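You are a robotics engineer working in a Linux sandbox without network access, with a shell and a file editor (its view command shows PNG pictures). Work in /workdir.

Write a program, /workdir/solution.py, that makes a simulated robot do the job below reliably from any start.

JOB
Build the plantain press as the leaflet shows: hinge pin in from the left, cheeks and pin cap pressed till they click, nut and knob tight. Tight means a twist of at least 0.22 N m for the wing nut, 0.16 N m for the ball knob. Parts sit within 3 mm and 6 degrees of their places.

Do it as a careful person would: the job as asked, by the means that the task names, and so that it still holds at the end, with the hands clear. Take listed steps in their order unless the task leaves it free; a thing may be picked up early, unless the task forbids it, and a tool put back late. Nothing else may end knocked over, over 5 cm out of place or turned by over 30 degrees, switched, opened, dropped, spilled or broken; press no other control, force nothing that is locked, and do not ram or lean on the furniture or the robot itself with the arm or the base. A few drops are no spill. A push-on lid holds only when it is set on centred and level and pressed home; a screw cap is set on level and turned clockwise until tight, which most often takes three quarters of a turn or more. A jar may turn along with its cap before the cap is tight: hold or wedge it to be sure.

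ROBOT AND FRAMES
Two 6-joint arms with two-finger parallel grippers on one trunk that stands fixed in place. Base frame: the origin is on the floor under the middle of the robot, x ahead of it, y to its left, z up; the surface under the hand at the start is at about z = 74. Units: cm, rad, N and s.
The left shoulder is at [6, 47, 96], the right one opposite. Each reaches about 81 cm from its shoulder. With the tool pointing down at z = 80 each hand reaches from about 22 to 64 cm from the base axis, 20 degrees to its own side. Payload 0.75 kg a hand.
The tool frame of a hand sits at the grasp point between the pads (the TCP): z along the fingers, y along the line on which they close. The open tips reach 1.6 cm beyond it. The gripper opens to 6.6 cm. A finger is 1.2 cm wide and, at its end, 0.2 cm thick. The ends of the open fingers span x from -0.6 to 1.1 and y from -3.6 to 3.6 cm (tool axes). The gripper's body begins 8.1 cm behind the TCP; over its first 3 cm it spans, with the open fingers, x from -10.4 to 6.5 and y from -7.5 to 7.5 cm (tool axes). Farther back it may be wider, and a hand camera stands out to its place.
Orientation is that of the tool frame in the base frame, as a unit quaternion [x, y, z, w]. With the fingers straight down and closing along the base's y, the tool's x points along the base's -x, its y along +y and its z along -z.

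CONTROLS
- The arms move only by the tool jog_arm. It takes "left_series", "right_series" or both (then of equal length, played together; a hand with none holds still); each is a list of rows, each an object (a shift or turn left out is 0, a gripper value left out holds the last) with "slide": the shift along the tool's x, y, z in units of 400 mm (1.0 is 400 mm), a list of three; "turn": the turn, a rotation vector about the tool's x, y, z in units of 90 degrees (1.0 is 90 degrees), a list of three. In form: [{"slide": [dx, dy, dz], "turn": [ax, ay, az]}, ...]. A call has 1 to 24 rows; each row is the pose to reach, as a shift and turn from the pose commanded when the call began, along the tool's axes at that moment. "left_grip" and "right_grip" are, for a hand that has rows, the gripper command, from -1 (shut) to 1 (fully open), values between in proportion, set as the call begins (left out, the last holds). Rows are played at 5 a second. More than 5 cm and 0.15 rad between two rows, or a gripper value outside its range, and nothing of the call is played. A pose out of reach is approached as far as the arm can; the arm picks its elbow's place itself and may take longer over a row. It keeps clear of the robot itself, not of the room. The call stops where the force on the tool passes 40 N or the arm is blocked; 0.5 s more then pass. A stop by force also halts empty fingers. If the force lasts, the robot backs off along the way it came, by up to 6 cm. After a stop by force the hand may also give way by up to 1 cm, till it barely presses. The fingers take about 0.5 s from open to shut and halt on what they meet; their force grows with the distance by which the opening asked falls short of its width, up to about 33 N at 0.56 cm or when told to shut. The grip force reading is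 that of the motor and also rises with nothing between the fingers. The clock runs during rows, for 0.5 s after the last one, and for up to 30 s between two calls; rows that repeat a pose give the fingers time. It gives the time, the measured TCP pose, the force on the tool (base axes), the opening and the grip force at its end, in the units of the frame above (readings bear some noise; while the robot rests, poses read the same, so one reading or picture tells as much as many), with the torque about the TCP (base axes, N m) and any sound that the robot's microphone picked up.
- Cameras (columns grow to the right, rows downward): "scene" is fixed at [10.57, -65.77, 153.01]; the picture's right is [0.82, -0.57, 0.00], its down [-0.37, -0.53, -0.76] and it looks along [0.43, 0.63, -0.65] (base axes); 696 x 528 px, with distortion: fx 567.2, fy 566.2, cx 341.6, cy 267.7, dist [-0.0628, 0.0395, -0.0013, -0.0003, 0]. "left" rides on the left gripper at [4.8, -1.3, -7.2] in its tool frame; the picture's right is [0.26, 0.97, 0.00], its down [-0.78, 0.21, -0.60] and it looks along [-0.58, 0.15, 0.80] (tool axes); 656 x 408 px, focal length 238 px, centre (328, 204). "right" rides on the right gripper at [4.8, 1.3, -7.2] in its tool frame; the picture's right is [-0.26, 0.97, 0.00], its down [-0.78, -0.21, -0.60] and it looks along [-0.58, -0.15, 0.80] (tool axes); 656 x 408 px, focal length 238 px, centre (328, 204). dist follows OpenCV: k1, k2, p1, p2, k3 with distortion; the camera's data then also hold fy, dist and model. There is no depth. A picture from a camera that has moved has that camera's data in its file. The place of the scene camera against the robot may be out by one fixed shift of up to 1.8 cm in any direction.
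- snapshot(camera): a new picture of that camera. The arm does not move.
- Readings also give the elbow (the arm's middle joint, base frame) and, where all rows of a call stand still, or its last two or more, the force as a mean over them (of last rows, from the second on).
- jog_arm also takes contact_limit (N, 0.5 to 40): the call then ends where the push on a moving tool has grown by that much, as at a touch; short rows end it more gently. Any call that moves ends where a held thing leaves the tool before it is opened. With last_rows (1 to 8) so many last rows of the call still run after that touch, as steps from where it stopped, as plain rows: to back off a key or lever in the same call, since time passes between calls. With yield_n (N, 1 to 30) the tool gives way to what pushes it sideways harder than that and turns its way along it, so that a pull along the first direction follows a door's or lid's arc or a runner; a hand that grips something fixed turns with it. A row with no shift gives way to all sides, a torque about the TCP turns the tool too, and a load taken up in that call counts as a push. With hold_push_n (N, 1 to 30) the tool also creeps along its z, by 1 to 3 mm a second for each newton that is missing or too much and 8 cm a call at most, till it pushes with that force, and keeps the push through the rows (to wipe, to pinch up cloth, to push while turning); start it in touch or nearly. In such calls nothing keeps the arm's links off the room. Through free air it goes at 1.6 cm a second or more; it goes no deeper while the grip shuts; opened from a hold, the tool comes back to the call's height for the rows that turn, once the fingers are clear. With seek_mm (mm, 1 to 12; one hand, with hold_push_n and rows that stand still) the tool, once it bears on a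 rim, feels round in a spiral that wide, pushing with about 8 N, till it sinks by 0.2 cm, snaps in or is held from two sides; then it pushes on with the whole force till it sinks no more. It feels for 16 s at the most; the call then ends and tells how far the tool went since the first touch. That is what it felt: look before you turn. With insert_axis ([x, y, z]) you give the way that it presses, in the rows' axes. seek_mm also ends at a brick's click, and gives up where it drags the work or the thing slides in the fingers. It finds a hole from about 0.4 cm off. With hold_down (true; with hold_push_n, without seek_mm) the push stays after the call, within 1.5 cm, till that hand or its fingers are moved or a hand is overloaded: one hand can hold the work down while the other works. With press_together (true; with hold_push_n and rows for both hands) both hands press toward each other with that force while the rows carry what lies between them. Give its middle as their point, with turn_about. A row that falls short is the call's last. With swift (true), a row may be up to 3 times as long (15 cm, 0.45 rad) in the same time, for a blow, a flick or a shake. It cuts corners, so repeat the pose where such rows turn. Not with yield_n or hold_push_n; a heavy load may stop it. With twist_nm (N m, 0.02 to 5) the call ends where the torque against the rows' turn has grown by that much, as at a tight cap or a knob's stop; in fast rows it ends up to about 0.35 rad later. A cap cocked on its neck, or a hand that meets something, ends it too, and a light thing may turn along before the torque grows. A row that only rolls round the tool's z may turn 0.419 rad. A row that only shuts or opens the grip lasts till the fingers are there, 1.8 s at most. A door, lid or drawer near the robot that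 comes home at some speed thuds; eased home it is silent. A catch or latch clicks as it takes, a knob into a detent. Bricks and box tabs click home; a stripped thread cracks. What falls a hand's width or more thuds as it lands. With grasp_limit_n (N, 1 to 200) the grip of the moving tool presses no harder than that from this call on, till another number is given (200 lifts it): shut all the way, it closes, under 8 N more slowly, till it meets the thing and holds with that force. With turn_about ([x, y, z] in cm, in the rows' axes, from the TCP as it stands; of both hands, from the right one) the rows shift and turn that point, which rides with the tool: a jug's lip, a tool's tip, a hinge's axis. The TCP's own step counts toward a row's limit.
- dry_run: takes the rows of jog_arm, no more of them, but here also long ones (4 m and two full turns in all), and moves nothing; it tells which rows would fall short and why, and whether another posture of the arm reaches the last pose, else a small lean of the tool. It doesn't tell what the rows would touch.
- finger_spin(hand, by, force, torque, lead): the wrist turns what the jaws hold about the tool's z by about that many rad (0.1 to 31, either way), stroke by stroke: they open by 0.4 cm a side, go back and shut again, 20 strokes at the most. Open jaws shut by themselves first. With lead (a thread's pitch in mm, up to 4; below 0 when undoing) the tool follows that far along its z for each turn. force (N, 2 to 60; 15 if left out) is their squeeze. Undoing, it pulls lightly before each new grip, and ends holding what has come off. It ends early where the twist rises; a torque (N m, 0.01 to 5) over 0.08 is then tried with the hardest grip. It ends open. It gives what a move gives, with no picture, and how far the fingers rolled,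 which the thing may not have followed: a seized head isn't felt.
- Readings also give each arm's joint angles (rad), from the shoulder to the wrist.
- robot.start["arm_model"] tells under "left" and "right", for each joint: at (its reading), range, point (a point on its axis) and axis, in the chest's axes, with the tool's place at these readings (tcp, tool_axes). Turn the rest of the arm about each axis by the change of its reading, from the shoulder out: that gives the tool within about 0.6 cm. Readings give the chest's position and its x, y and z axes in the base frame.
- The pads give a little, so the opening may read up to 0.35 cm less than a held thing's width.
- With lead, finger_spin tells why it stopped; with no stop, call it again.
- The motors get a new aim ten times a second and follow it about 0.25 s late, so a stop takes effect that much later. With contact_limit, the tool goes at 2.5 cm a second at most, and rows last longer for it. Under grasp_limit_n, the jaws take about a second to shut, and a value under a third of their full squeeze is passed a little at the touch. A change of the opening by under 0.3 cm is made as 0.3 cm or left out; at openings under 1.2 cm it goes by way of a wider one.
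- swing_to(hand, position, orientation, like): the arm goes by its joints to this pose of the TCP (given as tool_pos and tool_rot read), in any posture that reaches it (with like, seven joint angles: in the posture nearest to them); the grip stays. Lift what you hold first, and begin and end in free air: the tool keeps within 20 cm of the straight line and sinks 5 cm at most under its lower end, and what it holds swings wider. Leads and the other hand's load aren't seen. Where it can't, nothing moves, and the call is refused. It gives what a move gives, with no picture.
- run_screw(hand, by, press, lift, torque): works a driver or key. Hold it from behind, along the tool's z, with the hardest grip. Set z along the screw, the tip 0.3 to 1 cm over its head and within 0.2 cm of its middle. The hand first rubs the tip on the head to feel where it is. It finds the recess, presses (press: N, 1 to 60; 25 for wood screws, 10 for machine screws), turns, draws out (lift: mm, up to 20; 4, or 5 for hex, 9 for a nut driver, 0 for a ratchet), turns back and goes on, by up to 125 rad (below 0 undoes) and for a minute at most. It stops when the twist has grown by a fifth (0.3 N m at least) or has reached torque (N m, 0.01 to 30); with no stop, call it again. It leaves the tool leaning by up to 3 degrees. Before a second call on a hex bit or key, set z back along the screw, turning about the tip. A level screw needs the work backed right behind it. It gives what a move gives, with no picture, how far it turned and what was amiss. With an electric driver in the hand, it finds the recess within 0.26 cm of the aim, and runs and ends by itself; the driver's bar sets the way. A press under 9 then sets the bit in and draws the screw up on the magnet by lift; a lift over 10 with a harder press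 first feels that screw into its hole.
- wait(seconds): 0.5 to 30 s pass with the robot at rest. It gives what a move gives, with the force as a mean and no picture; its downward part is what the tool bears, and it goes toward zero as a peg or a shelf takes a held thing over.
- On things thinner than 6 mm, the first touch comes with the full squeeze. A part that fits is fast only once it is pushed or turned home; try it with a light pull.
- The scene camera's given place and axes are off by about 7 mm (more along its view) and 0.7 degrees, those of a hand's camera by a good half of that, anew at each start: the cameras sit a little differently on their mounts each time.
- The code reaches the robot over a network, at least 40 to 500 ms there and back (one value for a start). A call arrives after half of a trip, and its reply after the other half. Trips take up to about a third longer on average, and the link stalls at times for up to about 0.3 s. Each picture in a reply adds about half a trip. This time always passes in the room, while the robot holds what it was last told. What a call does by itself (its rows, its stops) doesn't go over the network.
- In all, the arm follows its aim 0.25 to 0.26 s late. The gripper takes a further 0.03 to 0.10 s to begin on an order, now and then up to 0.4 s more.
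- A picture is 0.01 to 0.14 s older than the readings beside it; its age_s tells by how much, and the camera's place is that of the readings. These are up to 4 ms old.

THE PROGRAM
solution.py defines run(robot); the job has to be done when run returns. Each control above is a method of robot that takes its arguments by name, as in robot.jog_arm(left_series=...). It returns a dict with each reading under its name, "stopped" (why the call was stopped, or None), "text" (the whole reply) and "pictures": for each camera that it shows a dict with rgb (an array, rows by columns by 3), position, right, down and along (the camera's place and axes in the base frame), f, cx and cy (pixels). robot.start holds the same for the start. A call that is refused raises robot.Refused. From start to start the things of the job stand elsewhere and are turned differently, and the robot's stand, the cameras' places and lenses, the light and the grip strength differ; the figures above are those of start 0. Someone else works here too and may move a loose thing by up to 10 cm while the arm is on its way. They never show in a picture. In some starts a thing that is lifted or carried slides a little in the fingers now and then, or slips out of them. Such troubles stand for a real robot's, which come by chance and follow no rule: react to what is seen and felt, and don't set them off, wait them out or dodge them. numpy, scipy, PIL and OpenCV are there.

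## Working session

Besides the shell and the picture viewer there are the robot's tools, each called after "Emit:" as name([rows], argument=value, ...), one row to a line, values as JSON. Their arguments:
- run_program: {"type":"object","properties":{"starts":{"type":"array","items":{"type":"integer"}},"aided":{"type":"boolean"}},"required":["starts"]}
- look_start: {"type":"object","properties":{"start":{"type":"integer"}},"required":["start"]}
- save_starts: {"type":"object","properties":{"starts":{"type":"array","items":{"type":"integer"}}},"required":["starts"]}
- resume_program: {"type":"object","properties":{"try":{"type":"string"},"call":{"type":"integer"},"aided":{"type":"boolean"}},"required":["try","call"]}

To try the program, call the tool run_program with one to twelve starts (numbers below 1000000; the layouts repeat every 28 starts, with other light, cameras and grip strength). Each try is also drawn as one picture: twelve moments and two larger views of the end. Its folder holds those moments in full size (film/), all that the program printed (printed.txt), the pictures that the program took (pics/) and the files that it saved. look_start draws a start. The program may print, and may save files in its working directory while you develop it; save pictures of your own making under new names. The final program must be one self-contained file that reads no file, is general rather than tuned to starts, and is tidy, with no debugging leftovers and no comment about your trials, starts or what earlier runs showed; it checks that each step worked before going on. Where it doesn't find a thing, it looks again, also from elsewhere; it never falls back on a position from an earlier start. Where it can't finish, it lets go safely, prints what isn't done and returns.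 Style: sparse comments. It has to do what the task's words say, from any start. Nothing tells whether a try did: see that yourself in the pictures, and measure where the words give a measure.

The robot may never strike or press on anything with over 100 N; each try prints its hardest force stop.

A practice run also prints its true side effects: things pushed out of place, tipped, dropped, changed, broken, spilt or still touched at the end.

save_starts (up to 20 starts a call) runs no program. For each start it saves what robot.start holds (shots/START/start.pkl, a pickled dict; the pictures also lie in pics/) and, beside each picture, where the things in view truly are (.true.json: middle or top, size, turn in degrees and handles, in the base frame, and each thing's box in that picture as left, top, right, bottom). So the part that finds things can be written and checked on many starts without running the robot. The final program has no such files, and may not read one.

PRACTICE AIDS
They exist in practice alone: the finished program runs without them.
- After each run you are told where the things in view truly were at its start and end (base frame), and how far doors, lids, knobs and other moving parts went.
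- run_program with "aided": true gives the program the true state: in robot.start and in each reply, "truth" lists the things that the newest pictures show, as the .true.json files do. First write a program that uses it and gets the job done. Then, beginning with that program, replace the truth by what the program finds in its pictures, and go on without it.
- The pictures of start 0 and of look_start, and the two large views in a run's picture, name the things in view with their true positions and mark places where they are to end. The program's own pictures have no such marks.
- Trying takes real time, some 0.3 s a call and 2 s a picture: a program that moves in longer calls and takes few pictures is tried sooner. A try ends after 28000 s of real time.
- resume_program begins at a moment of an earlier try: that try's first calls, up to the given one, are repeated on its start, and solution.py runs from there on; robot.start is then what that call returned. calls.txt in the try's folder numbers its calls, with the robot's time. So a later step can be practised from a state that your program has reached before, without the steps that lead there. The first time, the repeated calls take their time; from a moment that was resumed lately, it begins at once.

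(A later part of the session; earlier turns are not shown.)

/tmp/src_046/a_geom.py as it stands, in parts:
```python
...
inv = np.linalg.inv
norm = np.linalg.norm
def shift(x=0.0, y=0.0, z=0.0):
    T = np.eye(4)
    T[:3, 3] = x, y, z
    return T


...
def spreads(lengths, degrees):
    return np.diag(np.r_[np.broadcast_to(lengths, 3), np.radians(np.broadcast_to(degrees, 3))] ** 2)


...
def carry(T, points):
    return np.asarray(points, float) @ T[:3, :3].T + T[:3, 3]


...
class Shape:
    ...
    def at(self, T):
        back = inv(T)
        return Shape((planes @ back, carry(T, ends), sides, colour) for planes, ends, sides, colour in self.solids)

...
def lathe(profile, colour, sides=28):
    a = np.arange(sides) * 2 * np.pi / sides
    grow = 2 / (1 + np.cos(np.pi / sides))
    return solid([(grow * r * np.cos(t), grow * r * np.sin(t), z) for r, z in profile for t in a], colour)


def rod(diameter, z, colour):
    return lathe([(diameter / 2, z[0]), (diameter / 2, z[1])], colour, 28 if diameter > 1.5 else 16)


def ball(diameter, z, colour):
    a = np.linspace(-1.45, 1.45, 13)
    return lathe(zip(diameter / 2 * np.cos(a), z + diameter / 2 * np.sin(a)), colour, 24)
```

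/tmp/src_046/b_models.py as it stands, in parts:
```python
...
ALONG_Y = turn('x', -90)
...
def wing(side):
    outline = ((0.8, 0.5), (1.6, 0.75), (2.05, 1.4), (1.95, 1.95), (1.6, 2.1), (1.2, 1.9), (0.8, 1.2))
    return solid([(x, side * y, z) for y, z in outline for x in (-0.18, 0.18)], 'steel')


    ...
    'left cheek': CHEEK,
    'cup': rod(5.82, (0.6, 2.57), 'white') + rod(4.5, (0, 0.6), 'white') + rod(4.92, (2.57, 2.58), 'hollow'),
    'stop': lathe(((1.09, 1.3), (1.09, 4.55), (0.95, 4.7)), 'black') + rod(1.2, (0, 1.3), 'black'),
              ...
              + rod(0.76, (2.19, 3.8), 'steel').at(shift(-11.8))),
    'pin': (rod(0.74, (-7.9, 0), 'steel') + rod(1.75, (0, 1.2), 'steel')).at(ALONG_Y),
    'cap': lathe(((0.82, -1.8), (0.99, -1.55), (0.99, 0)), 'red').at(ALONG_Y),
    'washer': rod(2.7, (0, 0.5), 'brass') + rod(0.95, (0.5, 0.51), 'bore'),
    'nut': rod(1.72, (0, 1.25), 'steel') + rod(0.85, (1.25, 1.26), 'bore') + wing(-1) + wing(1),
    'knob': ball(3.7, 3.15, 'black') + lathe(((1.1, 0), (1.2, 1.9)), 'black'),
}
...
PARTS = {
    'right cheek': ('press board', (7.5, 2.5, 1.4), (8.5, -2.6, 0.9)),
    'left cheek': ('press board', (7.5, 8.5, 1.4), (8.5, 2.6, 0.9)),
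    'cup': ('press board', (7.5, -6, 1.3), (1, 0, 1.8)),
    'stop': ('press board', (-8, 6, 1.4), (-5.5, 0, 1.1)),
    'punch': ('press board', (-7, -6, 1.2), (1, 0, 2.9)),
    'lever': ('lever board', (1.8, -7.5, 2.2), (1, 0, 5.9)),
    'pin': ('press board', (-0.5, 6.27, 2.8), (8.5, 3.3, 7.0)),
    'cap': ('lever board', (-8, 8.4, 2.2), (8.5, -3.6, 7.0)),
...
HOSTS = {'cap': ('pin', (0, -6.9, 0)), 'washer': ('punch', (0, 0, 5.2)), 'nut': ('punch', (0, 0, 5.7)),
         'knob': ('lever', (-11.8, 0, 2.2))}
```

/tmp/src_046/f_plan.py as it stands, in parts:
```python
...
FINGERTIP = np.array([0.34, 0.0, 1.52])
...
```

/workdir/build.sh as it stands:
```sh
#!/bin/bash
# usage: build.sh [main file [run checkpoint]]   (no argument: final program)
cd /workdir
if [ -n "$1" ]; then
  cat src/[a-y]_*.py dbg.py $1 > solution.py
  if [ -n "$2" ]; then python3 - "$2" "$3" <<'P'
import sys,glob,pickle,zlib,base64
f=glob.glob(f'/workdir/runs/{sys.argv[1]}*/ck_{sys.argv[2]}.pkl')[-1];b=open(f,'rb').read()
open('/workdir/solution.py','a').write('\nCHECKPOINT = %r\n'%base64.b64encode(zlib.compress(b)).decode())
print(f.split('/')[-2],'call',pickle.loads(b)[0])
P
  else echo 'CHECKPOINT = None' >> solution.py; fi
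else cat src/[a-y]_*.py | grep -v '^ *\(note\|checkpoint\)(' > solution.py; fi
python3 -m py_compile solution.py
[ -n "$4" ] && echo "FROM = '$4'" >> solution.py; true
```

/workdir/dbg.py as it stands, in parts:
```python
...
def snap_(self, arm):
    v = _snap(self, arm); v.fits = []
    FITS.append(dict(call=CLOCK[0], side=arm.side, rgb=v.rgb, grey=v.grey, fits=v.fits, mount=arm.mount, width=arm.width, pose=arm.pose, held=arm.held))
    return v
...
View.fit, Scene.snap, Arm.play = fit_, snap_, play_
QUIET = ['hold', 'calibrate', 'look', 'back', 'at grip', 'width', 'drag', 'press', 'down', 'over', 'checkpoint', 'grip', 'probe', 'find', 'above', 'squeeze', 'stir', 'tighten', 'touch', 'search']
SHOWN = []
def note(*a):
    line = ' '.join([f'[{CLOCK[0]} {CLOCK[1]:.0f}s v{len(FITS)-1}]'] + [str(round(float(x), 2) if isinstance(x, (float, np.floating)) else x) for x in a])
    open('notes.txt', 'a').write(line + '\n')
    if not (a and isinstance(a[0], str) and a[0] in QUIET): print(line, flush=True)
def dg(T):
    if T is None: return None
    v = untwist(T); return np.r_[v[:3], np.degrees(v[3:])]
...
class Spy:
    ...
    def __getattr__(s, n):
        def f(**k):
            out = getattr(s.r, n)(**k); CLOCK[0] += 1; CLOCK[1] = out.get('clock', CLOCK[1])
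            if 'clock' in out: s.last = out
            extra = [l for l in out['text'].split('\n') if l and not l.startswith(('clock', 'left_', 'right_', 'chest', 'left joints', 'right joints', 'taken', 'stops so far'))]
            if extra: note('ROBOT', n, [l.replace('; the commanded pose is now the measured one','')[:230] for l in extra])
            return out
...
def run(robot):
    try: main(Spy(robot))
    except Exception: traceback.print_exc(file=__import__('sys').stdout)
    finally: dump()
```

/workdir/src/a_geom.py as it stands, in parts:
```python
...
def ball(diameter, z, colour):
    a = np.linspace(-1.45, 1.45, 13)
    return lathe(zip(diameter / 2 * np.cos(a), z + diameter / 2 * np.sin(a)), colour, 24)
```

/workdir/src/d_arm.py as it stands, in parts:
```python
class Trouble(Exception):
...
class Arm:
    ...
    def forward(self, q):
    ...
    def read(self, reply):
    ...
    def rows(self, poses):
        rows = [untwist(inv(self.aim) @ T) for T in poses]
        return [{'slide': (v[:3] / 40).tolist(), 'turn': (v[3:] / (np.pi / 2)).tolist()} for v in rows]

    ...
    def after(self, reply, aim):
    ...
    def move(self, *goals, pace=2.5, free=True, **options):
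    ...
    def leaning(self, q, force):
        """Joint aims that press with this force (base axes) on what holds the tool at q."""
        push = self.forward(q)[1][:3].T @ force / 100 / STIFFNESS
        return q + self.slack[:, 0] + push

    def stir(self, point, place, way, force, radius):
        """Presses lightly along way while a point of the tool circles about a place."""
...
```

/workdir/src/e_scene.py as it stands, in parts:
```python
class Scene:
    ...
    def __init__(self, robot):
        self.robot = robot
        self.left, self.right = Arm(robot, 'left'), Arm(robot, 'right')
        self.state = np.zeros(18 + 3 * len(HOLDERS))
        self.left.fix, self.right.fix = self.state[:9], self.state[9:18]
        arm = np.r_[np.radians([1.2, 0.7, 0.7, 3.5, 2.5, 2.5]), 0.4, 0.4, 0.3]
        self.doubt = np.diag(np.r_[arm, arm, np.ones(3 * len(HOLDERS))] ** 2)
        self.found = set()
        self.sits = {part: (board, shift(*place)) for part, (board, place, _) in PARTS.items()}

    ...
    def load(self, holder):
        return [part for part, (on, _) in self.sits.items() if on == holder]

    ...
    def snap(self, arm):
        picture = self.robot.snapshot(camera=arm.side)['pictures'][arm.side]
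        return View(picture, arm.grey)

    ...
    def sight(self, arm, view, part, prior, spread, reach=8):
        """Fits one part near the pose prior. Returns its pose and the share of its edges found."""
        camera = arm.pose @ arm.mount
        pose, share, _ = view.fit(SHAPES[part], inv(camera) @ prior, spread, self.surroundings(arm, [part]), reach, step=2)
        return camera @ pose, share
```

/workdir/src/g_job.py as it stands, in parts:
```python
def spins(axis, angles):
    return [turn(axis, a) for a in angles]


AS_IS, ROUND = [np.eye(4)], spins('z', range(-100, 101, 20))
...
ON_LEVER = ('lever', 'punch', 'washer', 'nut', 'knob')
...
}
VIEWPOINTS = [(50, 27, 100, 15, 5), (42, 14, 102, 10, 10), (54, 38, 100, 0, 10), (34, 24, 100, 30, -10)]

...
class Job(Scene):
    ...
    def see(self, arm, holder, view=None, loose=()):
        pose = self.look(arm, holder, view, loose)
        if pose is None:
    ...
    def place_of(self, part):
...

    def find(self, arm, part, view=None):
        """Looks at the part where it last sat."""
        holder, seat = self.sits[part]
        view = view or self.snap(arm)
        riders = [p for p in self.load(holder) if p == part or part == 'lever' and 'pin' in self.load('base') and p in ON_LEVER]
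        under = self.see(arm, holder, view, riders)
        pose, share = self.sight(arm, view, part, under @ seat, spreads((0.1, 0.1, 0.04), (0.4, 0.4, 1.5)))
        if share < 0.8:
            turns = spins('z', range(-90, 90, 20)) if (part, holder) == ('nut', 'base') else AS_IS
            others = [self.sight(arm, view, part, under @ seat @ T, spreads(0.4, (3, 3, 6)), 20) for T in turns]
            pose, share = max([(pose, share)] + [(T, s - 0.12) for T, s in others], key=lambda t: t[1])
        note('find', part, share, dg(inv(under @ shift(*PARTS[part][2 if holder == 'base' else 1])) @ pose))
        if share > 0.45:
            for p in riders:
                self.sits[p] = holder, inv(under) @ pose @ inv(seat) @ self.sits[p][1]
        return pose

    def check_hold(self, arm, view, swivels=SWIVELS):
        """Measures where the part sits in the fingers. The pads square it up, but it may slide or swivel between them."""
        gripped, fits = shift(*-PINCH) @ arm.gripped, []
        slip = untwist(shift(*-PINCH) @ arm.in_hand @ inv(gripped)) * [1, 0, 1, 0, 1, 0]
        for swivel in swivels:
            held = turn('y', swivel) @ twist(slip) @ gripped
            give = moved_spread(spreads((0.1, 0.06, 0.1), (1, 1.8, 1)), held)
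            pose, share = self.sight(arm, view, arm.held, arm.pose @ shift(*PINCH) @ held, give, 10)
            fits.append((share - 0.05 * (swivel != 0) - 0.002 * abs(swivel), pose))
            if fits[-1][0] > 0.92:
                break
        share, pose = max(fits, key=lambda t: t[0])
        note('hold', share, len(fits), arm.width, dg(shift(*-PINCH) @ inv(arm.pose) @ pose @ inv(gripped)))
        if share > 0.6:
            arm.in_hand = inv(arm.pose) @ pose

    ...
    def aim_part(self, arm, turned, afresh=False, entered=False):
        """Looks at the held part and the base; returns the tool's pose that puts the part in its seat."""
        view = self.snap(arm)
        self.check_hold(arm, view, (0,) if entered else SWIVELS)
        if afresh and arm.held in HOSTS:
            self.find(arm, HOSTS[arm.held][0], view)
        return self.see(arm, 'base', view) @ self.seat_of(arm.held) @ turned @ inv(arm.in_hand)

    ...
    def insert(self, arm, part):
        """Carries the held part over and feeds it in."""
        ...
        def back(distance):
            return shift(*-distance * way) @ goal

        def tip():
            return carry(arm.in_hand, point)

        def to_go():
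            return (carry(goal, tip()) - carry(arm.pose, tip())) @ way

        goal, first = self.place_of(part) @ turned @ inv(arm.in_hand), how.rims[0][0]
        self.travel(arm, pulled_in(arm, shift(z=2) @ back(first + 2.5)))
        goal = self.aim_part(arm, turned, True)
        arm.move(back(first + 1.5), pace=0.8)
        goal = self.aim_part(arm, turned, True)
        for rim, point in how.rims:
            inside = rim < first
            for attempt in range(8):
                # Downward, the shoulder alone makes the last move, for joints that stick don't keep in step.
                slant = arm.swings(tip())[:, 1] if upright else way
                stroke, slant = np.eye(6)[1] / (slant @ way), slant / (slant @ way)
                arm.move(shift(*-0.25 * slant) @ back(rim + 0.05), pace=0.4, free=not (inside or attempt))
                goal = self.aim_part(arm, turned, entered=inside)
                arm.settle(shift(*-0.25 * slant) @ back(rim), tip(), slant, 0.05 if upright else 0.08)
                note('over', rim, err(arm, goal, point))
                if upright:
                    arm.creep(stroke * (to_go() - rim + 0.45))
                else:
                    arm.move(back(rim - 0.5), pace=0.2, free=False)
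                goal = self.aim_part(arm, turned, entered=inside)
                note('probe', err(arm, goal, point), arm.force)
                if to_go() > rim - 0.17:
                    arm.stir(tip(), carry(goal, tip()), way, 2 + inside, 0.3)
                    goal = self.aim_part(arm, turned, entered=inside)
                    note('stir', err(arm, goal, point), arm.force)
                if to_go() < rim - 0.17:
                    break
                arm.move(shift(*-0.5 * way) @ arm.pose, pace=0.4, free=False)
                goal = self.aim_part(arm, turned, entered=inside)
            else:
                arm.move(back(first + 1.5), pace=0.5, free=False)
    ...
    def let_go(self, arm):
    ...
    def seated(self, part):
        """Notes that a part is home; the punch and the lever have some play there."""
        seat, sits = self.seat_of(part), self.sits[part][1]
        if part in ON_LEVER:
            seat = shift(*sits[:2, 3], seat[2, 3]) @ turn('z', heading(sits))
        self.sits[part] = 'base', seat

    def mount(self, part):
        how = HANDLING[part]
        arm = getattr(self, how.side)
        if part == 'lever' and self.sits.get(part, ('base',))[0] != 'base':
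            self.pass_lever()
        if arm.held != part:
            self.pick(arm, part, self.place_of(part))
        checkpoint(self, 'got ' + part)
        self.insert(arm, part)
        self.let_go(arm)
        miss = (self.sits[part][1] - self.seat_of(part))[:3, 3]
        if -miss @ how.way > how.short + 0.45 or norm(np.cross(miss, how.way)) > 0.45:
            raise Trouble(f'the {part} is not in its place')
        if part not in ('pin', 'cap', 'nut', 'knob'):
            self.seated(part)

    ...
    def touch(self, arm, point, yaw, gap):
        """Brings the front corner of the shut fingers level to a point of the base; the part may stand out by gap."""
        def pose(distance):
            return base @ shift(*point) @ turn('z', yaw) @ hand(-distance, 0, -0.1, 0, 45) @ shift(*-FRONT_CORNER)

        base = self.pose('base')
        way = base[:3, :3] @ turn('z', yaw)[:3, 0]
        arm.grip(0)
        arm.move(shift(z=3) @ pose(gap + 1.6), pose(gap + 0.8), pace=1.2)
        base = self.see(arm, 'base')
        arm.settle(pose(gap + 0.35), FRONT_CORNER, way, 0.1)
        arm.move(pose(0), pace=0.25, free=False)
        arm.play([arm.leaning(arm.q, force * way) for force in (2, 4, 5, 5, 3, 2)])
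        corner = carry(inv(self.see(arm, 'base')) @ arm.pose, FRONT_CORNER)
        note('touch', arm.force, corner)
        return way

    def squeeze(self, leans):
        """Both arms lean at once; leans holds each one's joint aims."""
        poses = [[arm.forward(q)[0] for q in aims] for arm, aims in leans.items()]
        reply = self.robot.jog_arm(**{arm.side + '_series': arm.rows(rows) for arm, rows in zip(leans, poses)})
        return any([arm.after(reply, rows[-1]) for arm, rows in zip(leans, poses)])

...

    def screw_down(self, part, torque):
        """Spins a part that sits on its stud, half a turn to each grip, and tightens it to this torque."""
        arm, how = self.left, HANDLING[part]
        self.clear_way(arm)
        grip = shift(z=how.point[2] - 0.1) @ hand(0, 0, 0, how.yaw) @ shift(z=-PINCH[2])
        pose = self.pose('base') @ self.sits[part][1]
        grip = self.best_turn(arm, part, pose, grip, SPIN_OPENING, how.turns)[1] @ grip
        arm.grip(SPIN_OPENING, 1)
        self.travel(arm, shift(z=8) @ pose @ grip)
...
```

View /workdir/v/a.png

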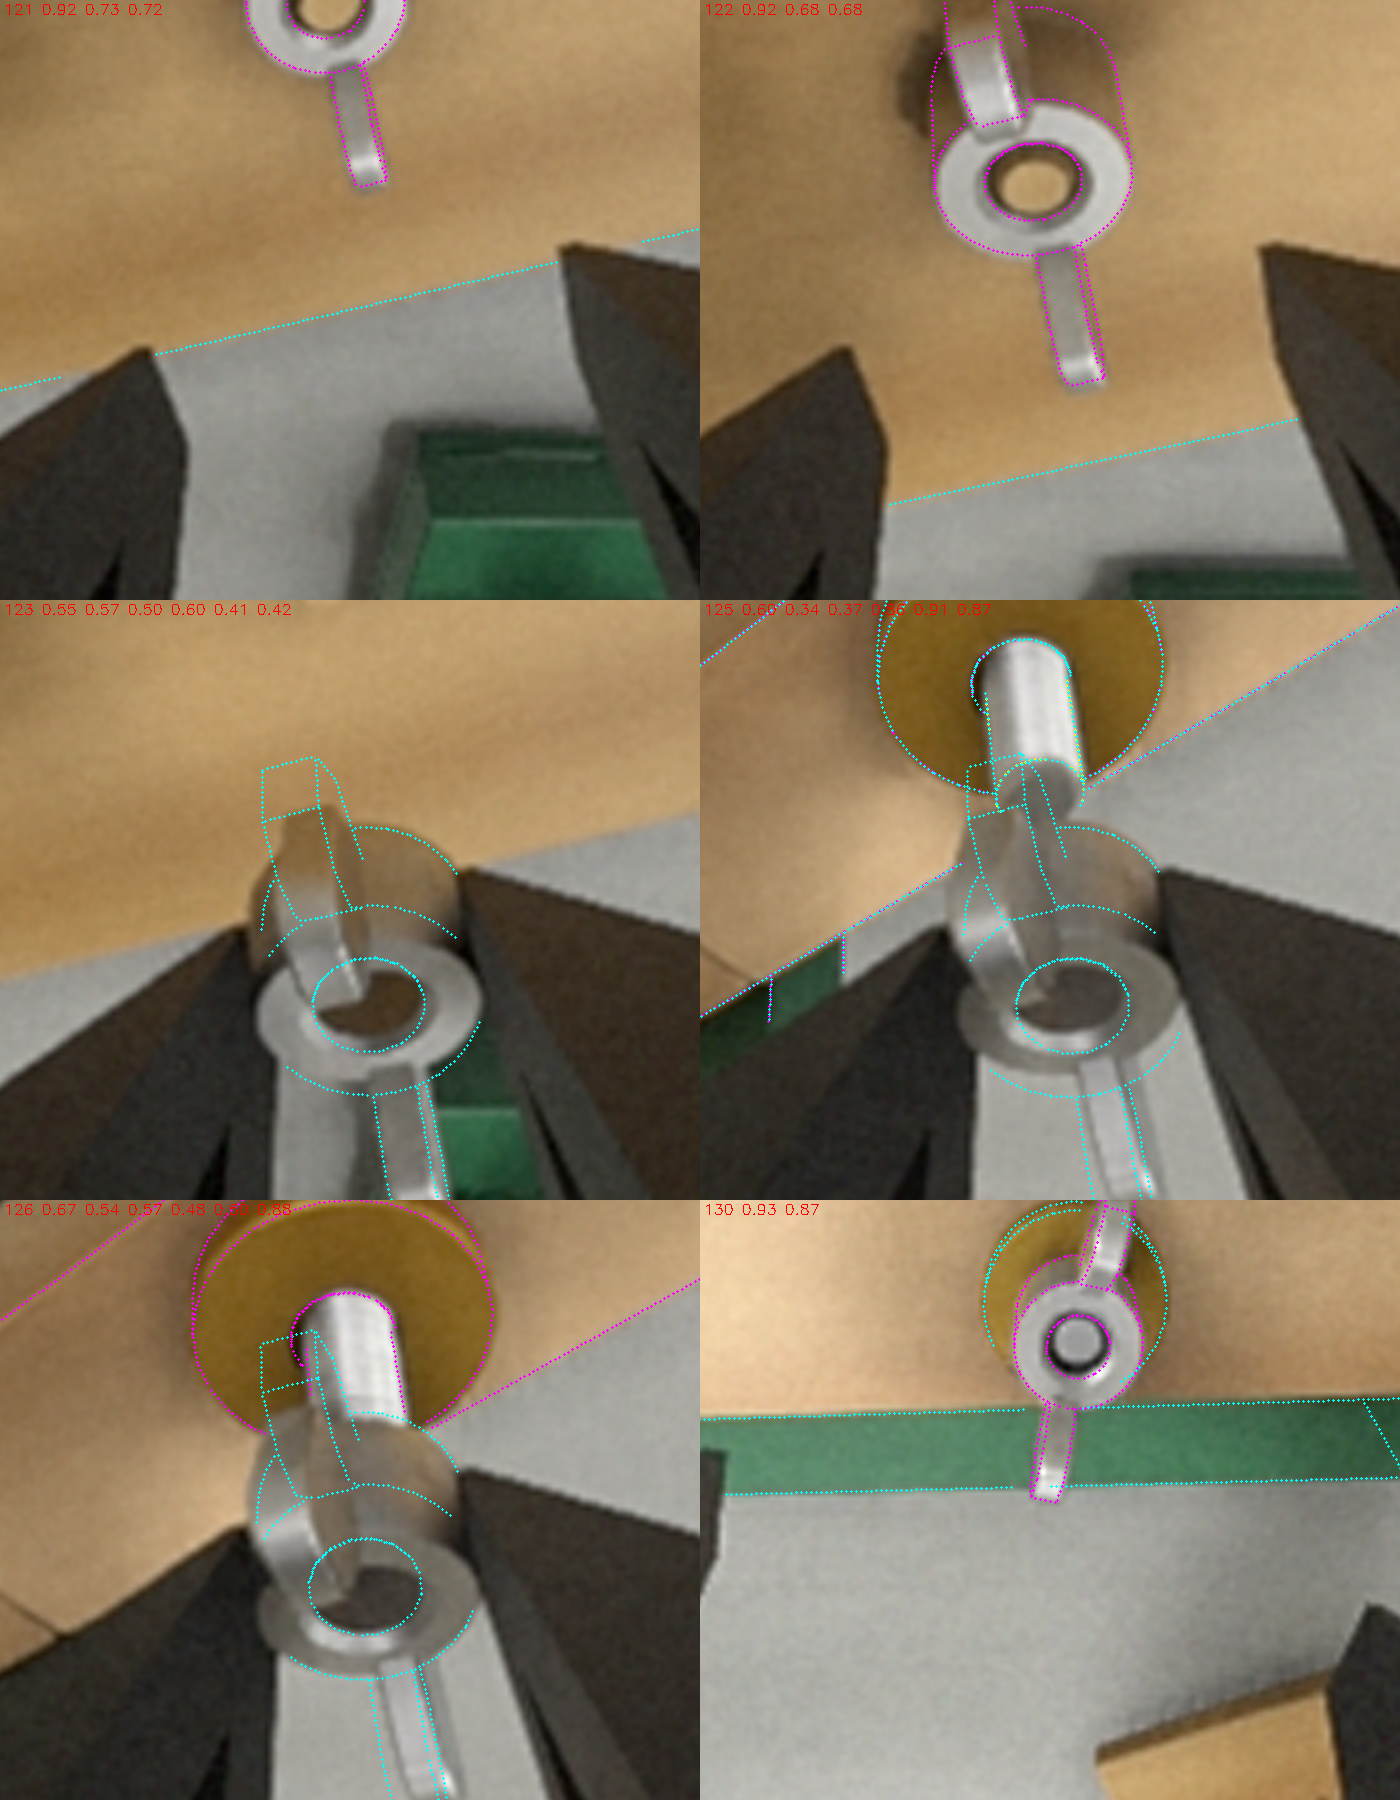

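```bash
cd /workdir; python3 - <<'P'
s=open('src/b_models.py').read()
s=s.replace("outline = ((0.8, 0.5), (1.6, 0.75), (2.05, 1.4), (1.95, 1.95), (1.6, 2.1), (1.2, 1.9), (0.8, 1.2))","outline = ((0.8, 0.35), (1.55, 0.6), (1.97, 1.45), (1.98, 1.95), (1.6, 2.05), (1.17, 1.8), (0.8, 1.35))")
s=s.replace("'pin': (rod(0.74, (-7.9, 0), 'steel') + rod(1.75, (0, 1.2), 'steel')).at(ALONG_Y),","'pin': (lathe(((0.28, -7.95), (0.4, -7.65), (0.4, 0)), 'steel', 16) + rod(1.78, (0.03, 1.18), 'steel')).at(ALONG_Y),")
s=s.replace("lathe(((0.82, -1.8), (0.99, -1.55), (0.99, 0)), 'red')","lathe(((0.79, -1.8), (0.985, -1.6), (0.985, -0.02)), 'red')")
s=s.replace("rod(2.7, (0, 0.5), 'brass') + rod(0.95, (0.5, 0.51), 'bore')","rod(2.71, (0, 0.49), 'brass') + rod(1.02, (0.49, 0.5), 'bore')")
s=s.replace("rod(1.72, (0, 1.25), 'steel') + rod(0.85, (1.25, 1.26), 'bore')","rod(1.73, (0, 1.19), 'steel') + rod(0.9, (1.19, 1.2), 'bore')")
s=s.replace("ball(3.7, 3.15, 'black') + lathe(((1.1, 0), (1.2, 1.9)), 'black')","ball(3.72, 3.15, 'black') + rod(2.42, (0.06, 1.9), 'black')")
s=s.replace("a = np.linspace(-1.45, 1.45, 13)","a = np.linspace(-1.45, 1.45, 17)")
s=s.replace("rod(5.82, (0.6, 2.57), 'white') + rod(4.5, (0, 0.6), 'white') + rod(4.92, (2.57, 2.58), 'hollow')","rod(5.82, (0.6, 2.59), 'white') + rod(4.4, (0, 0.6), 'white') + rod(4.95, (2.59, 2.6), 'hollow')")
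s=s.replace("(-0.5, 6.27, 2.8)","(-0.58, 6.27, 2.8)")
open('src/b_models.py','w').write(s)

s=open('src/g_job.py').read()
s=s.replace("""VIEWPOINTS =""","""# Where to try next when a part misses its hole: along the camera's line of sight, and across it.
MISSES = [(0, 0), (0, 0), (0.14, 0), (-0.14, 0), (0, 0.12), (0, -0.12), (0.28, 0), (-0.28, 0)]
VIEWPOINTS =""")
old=s[s.index("    def find(self"):s.index("    def check_hold(")]
new='''    def find(self, arm, part, view=None, least=0.3):
        """Looks at the part where it last sat."""
        holder, seat = self.sits[part]
        view = view or self.snap(arm)
        riders = [p for p in self.load(holder) if p == part or part == 'lever' and p in ON_LEVER and part in self.home]
        under = self.see(arm, holder, view, riders)
        if part in self.home:
            near, far = spreads((0.06, 0.1, 0.01), (0.1, 0.1, 1.2)), spreads((0.15, 0.4, 0.01), (0.1, 0.1, 4))
        else:
            near, far = spreads((0.1, 0.1, 0.04), (0.4, 0.4, 1.5)), spreads(0.4, (3, 3, 6))
        pose, share = self.sight(arm, view, part, under @ seat, near)
        if share < 0.8:
            turns = spins('z', range(-90, 90, 20)) if (part, holder) == ('nut', 'base') else AS_IS
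            others = [self.sight(arm, view, part, under @ seat @ T, far, 20) for T in turns]
            pose, share = max([(pose, share)] + [(T, s - 0.12) for T, s in others], key=lambda t: t[1])
        note('find', part, share, dg(inv(under @ shift(*PARTS[part][2 if holder == 'base' else 1])) @ pose))
        if share < least:
            raise Trouble(f'the {part} is not where it was')
        if share > 0.45:
            for p in riders:
                self.sits[p] = holder, inv(under) @ pose @ inv(seat) @ self.sits[p][1]
        return pose

'''
s=s.replace(old,new)
s=s.replace("""        if afresh and arm.held in HOSTS:
            self.find(arm, HOSTS[arm.held][0], view)
""","""        if arm.held == 'knob' or afresh and arm.held in HOSTS:
            self.find(arm, HOSTS[arm.held][0], view, 0)
""")
s=s.replace("""            for attempt in range(8):
""","""            for attempt, miss in enumerate(MISSES):
                depth = np.cross(way, np.cross(carry(inv(arm.pose), [0, 0, 0]) * 0 + (arm.pose @ arm.mount)[:3, 2], way))
                depth /= norm(depth)
                aside = shift(*miss[0] * depth + miss[1] * np.cross(way, depth))
""".replace("carry(inv(arm.pose), [0, 0, 0]) * 0 + ",""))
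s=s.replace("return shift(*-distance * way) @ goal","return shift(*-distance * way) @ aside @ goal")
s=s.replace("goal, first = self.place_of(part) @ turned @ inv(arm.in_hand), how.rims[0][0]","goal, aside, first = self.place_of(part) @ turned @ inv(arm.in_hand), np.eye(4), how.rims[0][0]")
s=s.replace("arm.stir(tip(), carry(goal, tip()), way","arm.stir(tip(), carry(back(0), tip()), way")
s=s.replace("""        self.sits[part] = 'base', seat

""","""        self.sits[part] = 'base', seat
        self.home.add(part)

""")
s=s.replace("""        self.insert(arm, part)
        self.let_go(arm)
        miss""","""        self.insert(arm, part)
        if part == 'cap':
            self.squeeze(range(8, 24, 4))
        self.let_go(arm)
        miss""")
old=s[s.index("    def squeeze(self"):s.index("    def screw_down(")]
new='''    def squeeze(self, forces):
        """The hands push toward each other along the hinge, in pulses, until the cap clicks."""
        way = self.pose('base')[:3, 1]
        sides = [(self.left, self.left.q, -way), (self.right, self.right.q, way)]
        for force in forces:
            if 'snap' in self.right.heard:
                break
            pulse = np.maximum(force - np.array([30, 20, 10, 0, 0, 10, 20, 30, 40]), 2)
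            poses = {arm: [arm.forward(arm.leaning(q, f * w))[0] for f in pulse] for arm, q, w in sides}
            reply = self.robot.jog_arm(**{arm.side + '_series': arm.rows(rows) for arm, rows in poses.items()})
            if any([arm.after(reply, rows[-1]) for arm, rows in poses.items()]):
                break
            note('squeeze', force, *[carry(inv(self.pose('base')) @ a.pose, FINGERTIP) for a, q, _ in sides])

    def hold_pin(self):
        self.touch(self.left, (8.5, 4.5, 7.0), -90, 0.5)
        self.left.busy = True
        self.seated('pin')

    def press_cap(self):
        """One hand bears on the pin's head, the other on the cap."""
        arms = [(self.left, 1)]
        if 'snap' not in self.right.heard:
            self.touch(self.right, (8.5, -5.55, 7.0), 90, 0.3)
            self.squeeze(range(18, 44, 4))
            arms.append((self.right, -1))
        for arm, s in arms:
            away = s * self.pose('base')[:3, 1]
            arm.move(shift(*1.5 * away) @ arm.pose, shift(*2 * away) @ shift(z=4) @ arm.pose, pace=1.0, free=False)
        self.left.busy = False
        if 'snap' not in self.right.heard:
            raise Trouble('the cap has not clicked')
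        self.seated('cap')

'''
s=s.replace(old,new)
s=s.replace("""        note('touch', arm.force, corner)
        return way
""","""        note('touch', arm.force, corner)
""")
open('src/g_job.py','w').write(s)
s=open('src/e_scene.py').read()
s=s.replace("self.found = set()","self.found, self.home = set(), set()")
open('src/e_scene.py','w').write(s)
s=open('dbg.py').read()
s=s.replace("held=arm.held))","held=arm.held, in_hand=arm.in_hand, sits=dict(self.sits), state=self.state.copy(), q=arm.q))")
s=s.replace("""    except Exception: traceback.print_exc(file=__import__('sys').stdout)""","""    except Exception: note('FAIL', *[l.strip() for l in traceback.format_exc().splitlines() if l.strip()[0] not in '~^'][-7:])""")
s=s.replace("'search']","'search', 'DONE', 'aside', 'base', 'lever board', 'press board']")
s=s.replace("if extra: note(","if extra: note('DONE' if 'snap' in extra[0] else '', ")
open('dbg.py','w').write(s)
P
./build.sh m5.py
```

```text
(no output)
```

Emit:
run_program(starts=[5,6,7,8,9,10,11,12])

```text
start 5: the program ran to its end; ended at 1208 s after 640 calls; force stops 0; side effects: none; picture: runs/049_start5/film.png
truly, at the start (base frame, cm): press base middle [60.1, 11.0, 75.2], turned -93.0 degrees; lever stop middle [50.7, 40.1, 77.7], turned -71.0 degrees; cup mould middle [69.2, 33.7, 76.6], turned -71.0 degrees; punch middle [55.5, 29.1, 78.8], turned -71.0 degrees; press lever middle [53.9, -22.6, 78.1], turned -82.0 degrees; hinge pin middle [58.8, 39.6, 76.8], turned 19.0 degrees; thick washer middle [45.1, -15.2, 76.3], turned -82.0 degrees; hinge cheek middle [64.6, 47.4, 79.4], turned -71.0 degrees; hinge cheek middle [66.5, 41.7, 79.4], turned -71.0 degrees; pin cap middle [44.2, -8.8, 76.2], turned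 8.0 degrees; wing nut middle [52.4, -9.2, 76.3], turned -82.0 degrees; ball knob middle [60.0, -9.6, 77.7], turned -82.0 degrees; lever board middle [53.2, -15.1, 75.4], turned -82.0 degrees
truly, at the end (base frame, cm): press base middle [37.9, 6.3, 75.2], turned -93.0 degrees; lever stop middle [32.4, 6.5, 77.5], turned -133.0 degrees; cup mould middle [38.9, 6.3, 77.1], turned -95.0 degrees; punch middle [39.0, 6.3, 80.6], turned 171.0 degrees; press lever middle [36.8, 6.4, 81.8], turned -93.0 degrees; hinge pin middle [46.4, 5.8, 80.9], turned 177.0 degrees; thick washer middle [39.0, 6.3, 82.3], turned -76.0 degrees; hinge cheek middle [46.5, 8.4, 79.0], turned -94.0 degrees; hinge cheek middle [46.3, 3.2, 79.0], turned -93.0 degrees; pin cap middle [46.2, 1.5, 80.9], turned -3.0 degrees; wing nut middle [39.0, 6.3, 83.6], turned 170.0 degrees; ball knob middle [27.2, 6.9, 84.6], turned -31.0 degrees; press board middle [59.8, 36.9, 75.4], turned -71.0 degrees; lever board middle [53.0, -15.2, 75.4], turned -82.0 degrees

start 6: the program ran to its end; ended at 981 s after 616 calls; force stops 0; side effects: none; picture: runs/049_start6/film.png
truly, at the start (base frame, cm): press base middle [55.7, 11.4, 75.2], turned -96.0 degrees; lever stop middle [42.4, 39.3, 77.7], turned -84.0 degrees; cup mould middle [59.0, 28.9, 76.6], turned -84.0 degrees; punch middle [44.6, 27.4, 78.8], turned -84.0 degrees; press lever middle [51.0, -21.8, 78.1], turned -80.0 degrees; hinge pin middle [50.1, 37.0, 76.8], turned 6.0 degrees; thick washer middle [42.0, -14.8, 76.3], turned -80.0 degrees; hinge cheek middle [57.5, 43.4, 79.4], turned -84.0 degrees; hinge cheek middle [58.2, 37.4, 79.4], turned -84.0 degrees; pin cap middle [40.8, -8.4, 76.2], turned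 10.0 degrees; wing nut middle [49.0, -8.5, 76.3], turned -80.0 degrees; ball knob middle [56.6, -8.6, 77.7], turned -80.0 degrees; lever board middle [50.0, -14.4, 75.4], turned -80.0 degrees; press board middle [51.0, 34.1, 75.4], turned -84.0 degrees
truly, at the end (base frame, cm): press base middle [36.7, 6.6, 75.2], turned -97.0 degrees; lever stop middle [31.2, 7.3, 77.5], turned -137.0 degrees; cup mould middle [37.7, 6.6, 77.1], turned -96.0 degrees; punch middle [37.8, 6.6, 80.6], turned 167.0 degrees; press lever middle [35.6, 6.8, 81.8], turned -97.0 degrees; hinge pin middle [45.2, 5.7, 80.9], turned 173.0 degrees; thick washer middle [37.7, 6.6, 82.3], turned -77.0 degrees; hinge cheek middle [45.4, 8.2, 79.0], turned -97.0 degrees; hinge cheek middle [44.8, 3.1, 79.0], turned -97.0 degrees; pin cap middle [44.7, 1.3, 80.9], turned -7.0 degrees; wing nut middle [37.8, 6.6, 83.6], turned 171.0 degrees; ball knob middle [26.0, 7.9, 84.6], turned -34.0 degrees; press board middle [50.8, 34.1, 75.4], turned -84.0 degrees; lever board middle [49.9, -14.4, 75.4], turned -80.0 degrees

start 7: the program ran to its end; ended at 1086 s after 618 calls; force stops 0; side effects: none; picture: runs/049_start7/film.png
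truly, at the start (base frame, cm): press base middle [54.7, 7.5, 75.2], turned -92.0 degrees; lever stop middle [49.1, 35.6, 77.7], turned -74.0 degrees; cup mould middle [67.3, 28.3, 76.6], turned -74.0 degrees; punch middle [53.4, 24.3, 78.8], turned -74.0 degrees; press lever middle [52.4, -23.9, 78.1], turned -106.0 degrees; hinge pin middle [57.1, 34.6, 76.8], turned 16.0 degrees; thick washer middle [47.4, -13.7, 76.3], turned -106.0 degrees; hinge cheek middle [63.3, 42.2, 79.4], turned -74.0 degrees; hinge cheek middle [65.0, 36.5, 79.4], turned -74.0 degrees; pin cap middle [49.1, -7.4, 76.2], turned -15.0 degrees; wing nut middle [56.4, -11.0, 76.3], turned -106.0 degrees; ball knob middle [63.2, -14.5, 77.7], turned -106.0 degrees; lever board middle [54.8, -16.8, 75.4], turned -106.0 degrees; press board middle [58.4, 32.0, 75.4], turned -74.0 degrees
truly, at the end (base frame, cm): press base middle [35.8, 6.6, 75.2], turned -91.0 degrees; cup mould middle [36.7, 6.7, 77.1], turned -111.0 degrees; punch middle [36.9, 6.7, 80.6], turned 173.0 degrees; press lever middle [34.7, 6.7, 81.8], turned -91.0 degrees; hinge pin middle [44.3, 6.5, 80.9], turned 179.0 degrees; thick washer middle [36.8, 6.7, 82.3], turned -152.0 degrees; hinge cheek middle [44.3, 9.0, 79.0], turned -91.0 degrees; hinge cheek middle [44.2, 3.8, 79.0], turned -91.0 degrees; pin cap middle [44.2, 2.2, 80.9], turned -1.0 degrees; wing nut middle [36.9, 6.7, 83.6], turned 170.0 degrees; ball knob middle [25.1, 6.9, 84.6], turned -51.0 degrees; press board middle [58.2, 32.0, 75.4], turned -74.0 degrees; lever board middle [54.7, -16.9, 75.4], turned -106.0 degrees

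start 8: the program ran to its end; ended at 1086 s after 623 calls; force stops 0; side effects: none; picture: runs/049_start8/film.png
truly, at the start (base frame, cm): press base middle [57.8, 11.0, 75.2], turned -87.0 degrees; lever stop middle [38.8, 40.6, 77.7], turned -84.0 degrees; cup mould middle [55.5, 30.2, 76.6], turned -84.0 degrees; punch middle [41.1, 28.7, 78.8], turned -84.0 degrees; press lever middle [54.2, -18.8, 78.1], turned -84.0 degrees; hinge pin middle [46.6, 38.3, 76.8], turned 6.0 degrees; thick washer middle [45.6, -11.2, 76.3], turned -84.0 degrees; hinge cheek middle [54.0, 44.7, 79.4], turned -84.0 degrees; hinge cheek middle [54.6, 38.7, 79.4], turned -84.0 degrees; pin cap middle [44.9, -4.7, 76.2], turned 6.0 degrees; wing nut middle [53.1, -5.4, 76.3], turned -84.0 degrees; ball knob middle [60.7, -6.1, 77.7], turned -84.0 degrees; press board middle [47.4, 35.4, 75.4], turned -84.0 degrees; lever board middle [53.7, -11.3, 75.4], turned -84.0 degrees
truly, at the end (base frame, cm): press base middle [36.9, 8.1, 75.2], turned -90.0 degrees; lever stop middle [31.4, 8.1, 77.5], turned -130.0 degrees; cup mould middle [37.8, 8.1, 77.1], turned -95.0 degrees; punch middle [38.0, 8.1, 80.6], turned 174.0 degrees; press lever middle [35.8, 8.1, 81.8], turned -90.0 degrees; hinge pin middle [45.4, 8.1, 80.9], turned -180.0 degrees; thick washer middle [37.9, 8.1, 82.3], turned -133.0 degrees; hinge cheek middle [45.4, 10.6, 79.0], turned -91.0 degrees; hinge cheek middle [45.4, 5.4, 79.0], turned -91.0 degrees; pin cap middle [45.4, 3.7, 81.0], turned -1.0 degrees; wing nut middle [38.0, 8.1, 83.6], turned 159.0 degrees; ball knob middle [26.2, 8.1, 84.6], turned -67.0 degrees; press board middle [47.5, 35.5, 75.4], turned -85.0 degrees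; lever board middle [53.7, -11.4, 75.4], turned -84.0 degrees

start 9: the program ran to its end; ended at 1128 s after 622 calls; force stops 0; side effects: none; picture: runs/049_start9/film.png
truly, at the start (base frame, cm): press base middle [55.2, 8.9, 75.2], turned -89.0 degrees; lever stop middle [48.8, 36.6, 77.7], turned -80.0 degrees; cup mould middle [66.2, 27.7, 76.6], turned -80.0 degrees; punch middle [52.0, 25.0, 78.8], turned -80.0 degrees; press lever middle [48.2, -22.6, 78.1], turned -117.0 degrees; hinge pin middle [56.7, 34.9, 76.8], turned 10.0 degrees; thick washer middle [45.2, -11.5, 76.3], turned -117.0 degrees; hinge cheek middle [63.6, 41.9, 79.4], turned -80.0 degrees; hinge cheek middle [64.7, 36.0, 79.4], turned -80.0 degrees; pin cap middle [48.1, -5.7, 76.2], turned -26.0 degrees; wing nut middle [54.6, -10.7, 76.3], turned -117.0 degrees; ball knob middle [60.7, -15.4, 77.7], turned -117.0 degrees; lever board middle [51.9, -16.0, 75.4], turned -117.0 degrees
truly, at the end (base frame, cm): press base middle [36.0, 8.2, 75.2], turned -91.0 degrees; cup mould middle [37.0, 8.3, 77.1], turned -130.0 degrees; punch middle [37.1, 8.3, 80.5], turned 174.0 degrees; press lever middle [34.9, 8.3, 81.8], turned -90.0 degrees; hinge pin middle [44.5, 8.2, 80.9], turned 180.0 degrees; thick washer middle [37.0, 8.3, 82.3], turned -90.0 degrees; hinge cheek middle [44.5, 10.7, 79.0], turned -90.0 degrees; hinge cheek middle [44.4, 5.5, 79.0], turned -90.0 degrees; pin cap middle [44.4, 3.8, 80.9], turned 0.0 degrees; wing nut middle [37.1, 8.3, 83.6], turned -176.0 degrees; ball knob middle [25.3, 8.4, 84.6], turned -64.0 degrees; press board middle [57.6, 32.2, 75.4], turned -79.0 degrees; lever board middle [51.8, -16.0, 75.4], turned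 -116.0 degrees

start 10: the program ran to its end; ended at 1043 s after 609 calls; force stops 0; side effects: none; picture: runs/049_start10/film.png
truly, at the start (base frame, cm): press base middle [54.9, 12.4, 75.2], turned -88.0 degrees; lever stop middle [43.7, 40.3, 77.7], turned -81.0 degrees; cup mould middle [61.0, 31.0, 76.6], turned -81.0 degrees; punch middle [46.7, 28.6, 78.8], turned -81.0 degrees; press lever middle [53.7, -20.2, 78.1], turned -66.0 degrees; hinge pin middle [51.6, 38.5, 76.8], turned 9.0 degrees; thick washer middle [43.3, -15.7, 76.3], turned -66.0 degrees; hinge cheek middle [58.6, 45.3, 79.4], turned -81.0 degrees; hinge cheek middle [59.6, 39.4, 79.4], turned -81.0 degrees; pin cap middle [40.6, -9.7, 76.2], turned 25.0 degrees; wing nut middle [48.5, -7.8, 76.3], turned -66.0 degrees; ball knob middle [56.0, -6.1, 77.7], turned -66.0 degrees; lever board middle [51.0, -13.3, 75.4], turned -66.0 degrees; press board middle [52.6, 35.7, 75.4], turned -81.0 degrees
truly, at the end (base frame, cm): press base middle [37.0, 8.9, 75.2], turned -89.0 degrees; lever stop middle [31.5, 8.8, 77.5], turned -129.0 degrees; cup mould middle [38.0, 9.0, 77.1], turned -110.0 degrees; punch middle [38.1, 9.0, 80.6], turned 175.0 degrees; press lever middle [36.0, 8.9, 81.8], turned -89.0 degrees; hinge pin middle [45.5, 9.1, 81.0], turned -178.0 degrees; thick washer middle [38.0, 9.0, 82.3], turned -111.0 degrees; hinge cheek middle [45.4, 11.7, 79.0], turned -89.0 degrees; hinge cheek middle [45.5, 6.5, 79.0], turned -89.0 degrees; pin cap middle [45.6, 4.7, 81.0], turned 1.0 degrees; wing nut middle [38.1, 9.0, 83.6], turned 158.0 degrees; ball knob middle [26.3, 8.7, 84.6], turned -46.0 degrees; press board middle [52.4, 35.7, 75.4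], turned -80.0 degrees; lever board middle [51.0, -13.3, 75.4], turned -66.0 degrees

start 11: the program ran to its end; ended at 589 s after 373 calls; force stops 0; side effects: none; picture: runs/049_start11/film.png
truly, at the start (base frame, cm): press base middle [52.1, 11.1, 75.2], turned -82.0 degrees; lever stop middle [46.2, 40.7, 77.7], turned -90.0 degrees; cup mould middle [61.7, 28.7, 76.6], turned -90.0 degrees; punch middle [47.2, 28.7, 78.8], turned -90.0 degrees; press lever middle [53.3, -18.3, 78.1], turned -92.0 degrees; hinge pin middle [53.6, 37.6, 76.8], turned 0.0 degrees; thick washer middle [46.0, -9.5, 76.3], turned -92.0 degrees; hinge cheek middle [61.7, 43.2, 79.4], turned -90.0 degrees; hinge cheek middle [61.7, 37.2, 79.4], turned -90.0 degrees; pin cap middle [46.2, -3.0, 76.2], turned -2.0 degrees; wing nut middle [54.1, -4.8, 76.3], turned -92.0 degrees; ball knob middle [61.6, -6.6, 77.7], turned -92.0 degrees; lever board middle [53.9, -10.8, 75.4], turned -92.0 degrees; press board middle [54.2, 34.7, 75.4], turned -90.0 degrees
truly, at the end (base frame, cm): press base middle [37.0, 9.8, 75.2], turned -82.0 degrees; lever stop middle [31.5, 9.1, 77.5], turned -142.0 degrees; cup mould middle [38.0, 9.9, 77.1], turned -103.0 degrees; punch middle [37.9, 10.0, 80.5], turned -173.0 degrees; press lever middle [35.8, 9.8, 81.8], turned -83.0 degrees; hinge cheek middle [45.0, 13.5, 79.0], turned -82.0 degrees; hinge cheek middle [45.7, 8.4, 79.0], turned -83.0 degrees; pin cap middle [46.0, 6.7, 80.9], turned -173.0 degrees; wing nut middle [54.1, -4.8, 76.3], turned -92.0 degrees; ball knob middle [61.6, -6.6, 77.7], turned -92.0 degrees; lever board middle [53.9, -10.8, 75.4], turned -92.0 degrees; press board middle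 [54.1, 34.7, 75.4], turned -90.0 degrees; press leaflet middle [80.3, -8.3, 87.3], turned -89.0 degrees
[369 582s v113]  ROBOT jog_arm ['stopped in row 6 (right hand): the arm was blocked (hand on something outside)']
[373 589s v113] FAIL File "solution.py", line 1322, in run try: main(Spy(robot)) File "solution.py", line 1331, in main step();checkpoint(S,name);note('DONE',name) File "solution.py", line 1166, in press_cap raise Trouble('the cap has not clicked') <run_path>.Trouble: the cap has not clicked

start 12: the program ran to its end; ended at 659 s after 367 calls; force stops 0; side effects: press pin cap is still touched; picture: runs/049_start12/film.png
truly, at the start (base frame, cm): press base middle [52.2, 8.7, 75.2], turned -98.0 degrees; lever stop middle [42.0, 42.7, 77.7], turned -100.0 degrees; cup mould middle [55.1, 28.1, 76.6], turned -100.0 degrees; punch middle [40.9, 30.7, 78.8], turned -100.0 degrees; press lever middle [56.7, -21.1, 78.1], turned -88.0 degrees; hinge pin middle [48.8, 38.3, 76.8], turned -10.0 degrees; thick washer middle [48.7, -12.8, 76.3], turned -88.0 degrees; hinge cheek middle [57.7, 42.4, 79.4], turned -100.0 degrees; hinge cheek middle [56.6, 36.5, 79.4], turned -100.0 degrees; pin cap middle [48.5, -6.3, 76.2], turned 2.0 degrees; wing nut middle [56.5, -7.6, 76.3], turned -88.0 degrees; ball knob middle [64.1, -8.8, 77.7], turned -88.0 degrees; press board middle [48.8, 35.4, 75.4], turned -100.0 degrees; lever board middle [56.7, -13.6, 75.4], turned -88.0 degrees
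truly, at the end (base frame, cm): press base middle [37.4, 6.6, 75.2], turned -99.0 degrees; lever stop middle [32.0, 7.5, 77.5], turned -131.0 degrees; cup mould middle [38.5, 6.4, 77.1], turned -99.0 degrees; punch middle [38.4, 6.4, 80.5], turned -99.0 degrees; press lever middle [36.3, 6.7, 81.8], turned -99.0 degrees; hinge pin middle [45.9, 5.4, 80.9], turned -9.0 degrees; thick washer middle [48.7, -12.9, 76.3], turned -88.0 degrees; hinge cheek middle [46.2, 7.9, 79.0], turned -100.0 degrees; hinge cheek middle [45.4, 2.7, 79.0], turned -99.0 degrees; pin cap middle [44.7, -1.1, 84.7], turned -151.0 degrees; wing nut middle [56.5, -7.6, 76.3], turned -88.0 degrees; ball knob middle [64.0, -8.8, 77.7], turned -88.0 degrees; lever board middle [56.7, -13.6, 75.4], turned -88.0 degrees; press board middle [48.7, 35.4, 75.4], turned -100.0 degrees; press leaflet middle [83.4, -19.7, 87.3], turned -90.0 degrees
[363 652s v112]  ROBOT jog_arm ['stopped in row 6 (left hand): the arm was blocked (hand on something outside)']
[367 659s v112] FAIL File "solution.py", line 1322, in run try: main(Spy(robot)) File "solution.py", line 1331, in main step();checkpoint(S,name);note('DONE',name) File "solution.py", line 1166, in press_cap raise Trouble('the cap has not clicked') <run_path>.Trouble: the cap has not clicked
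```

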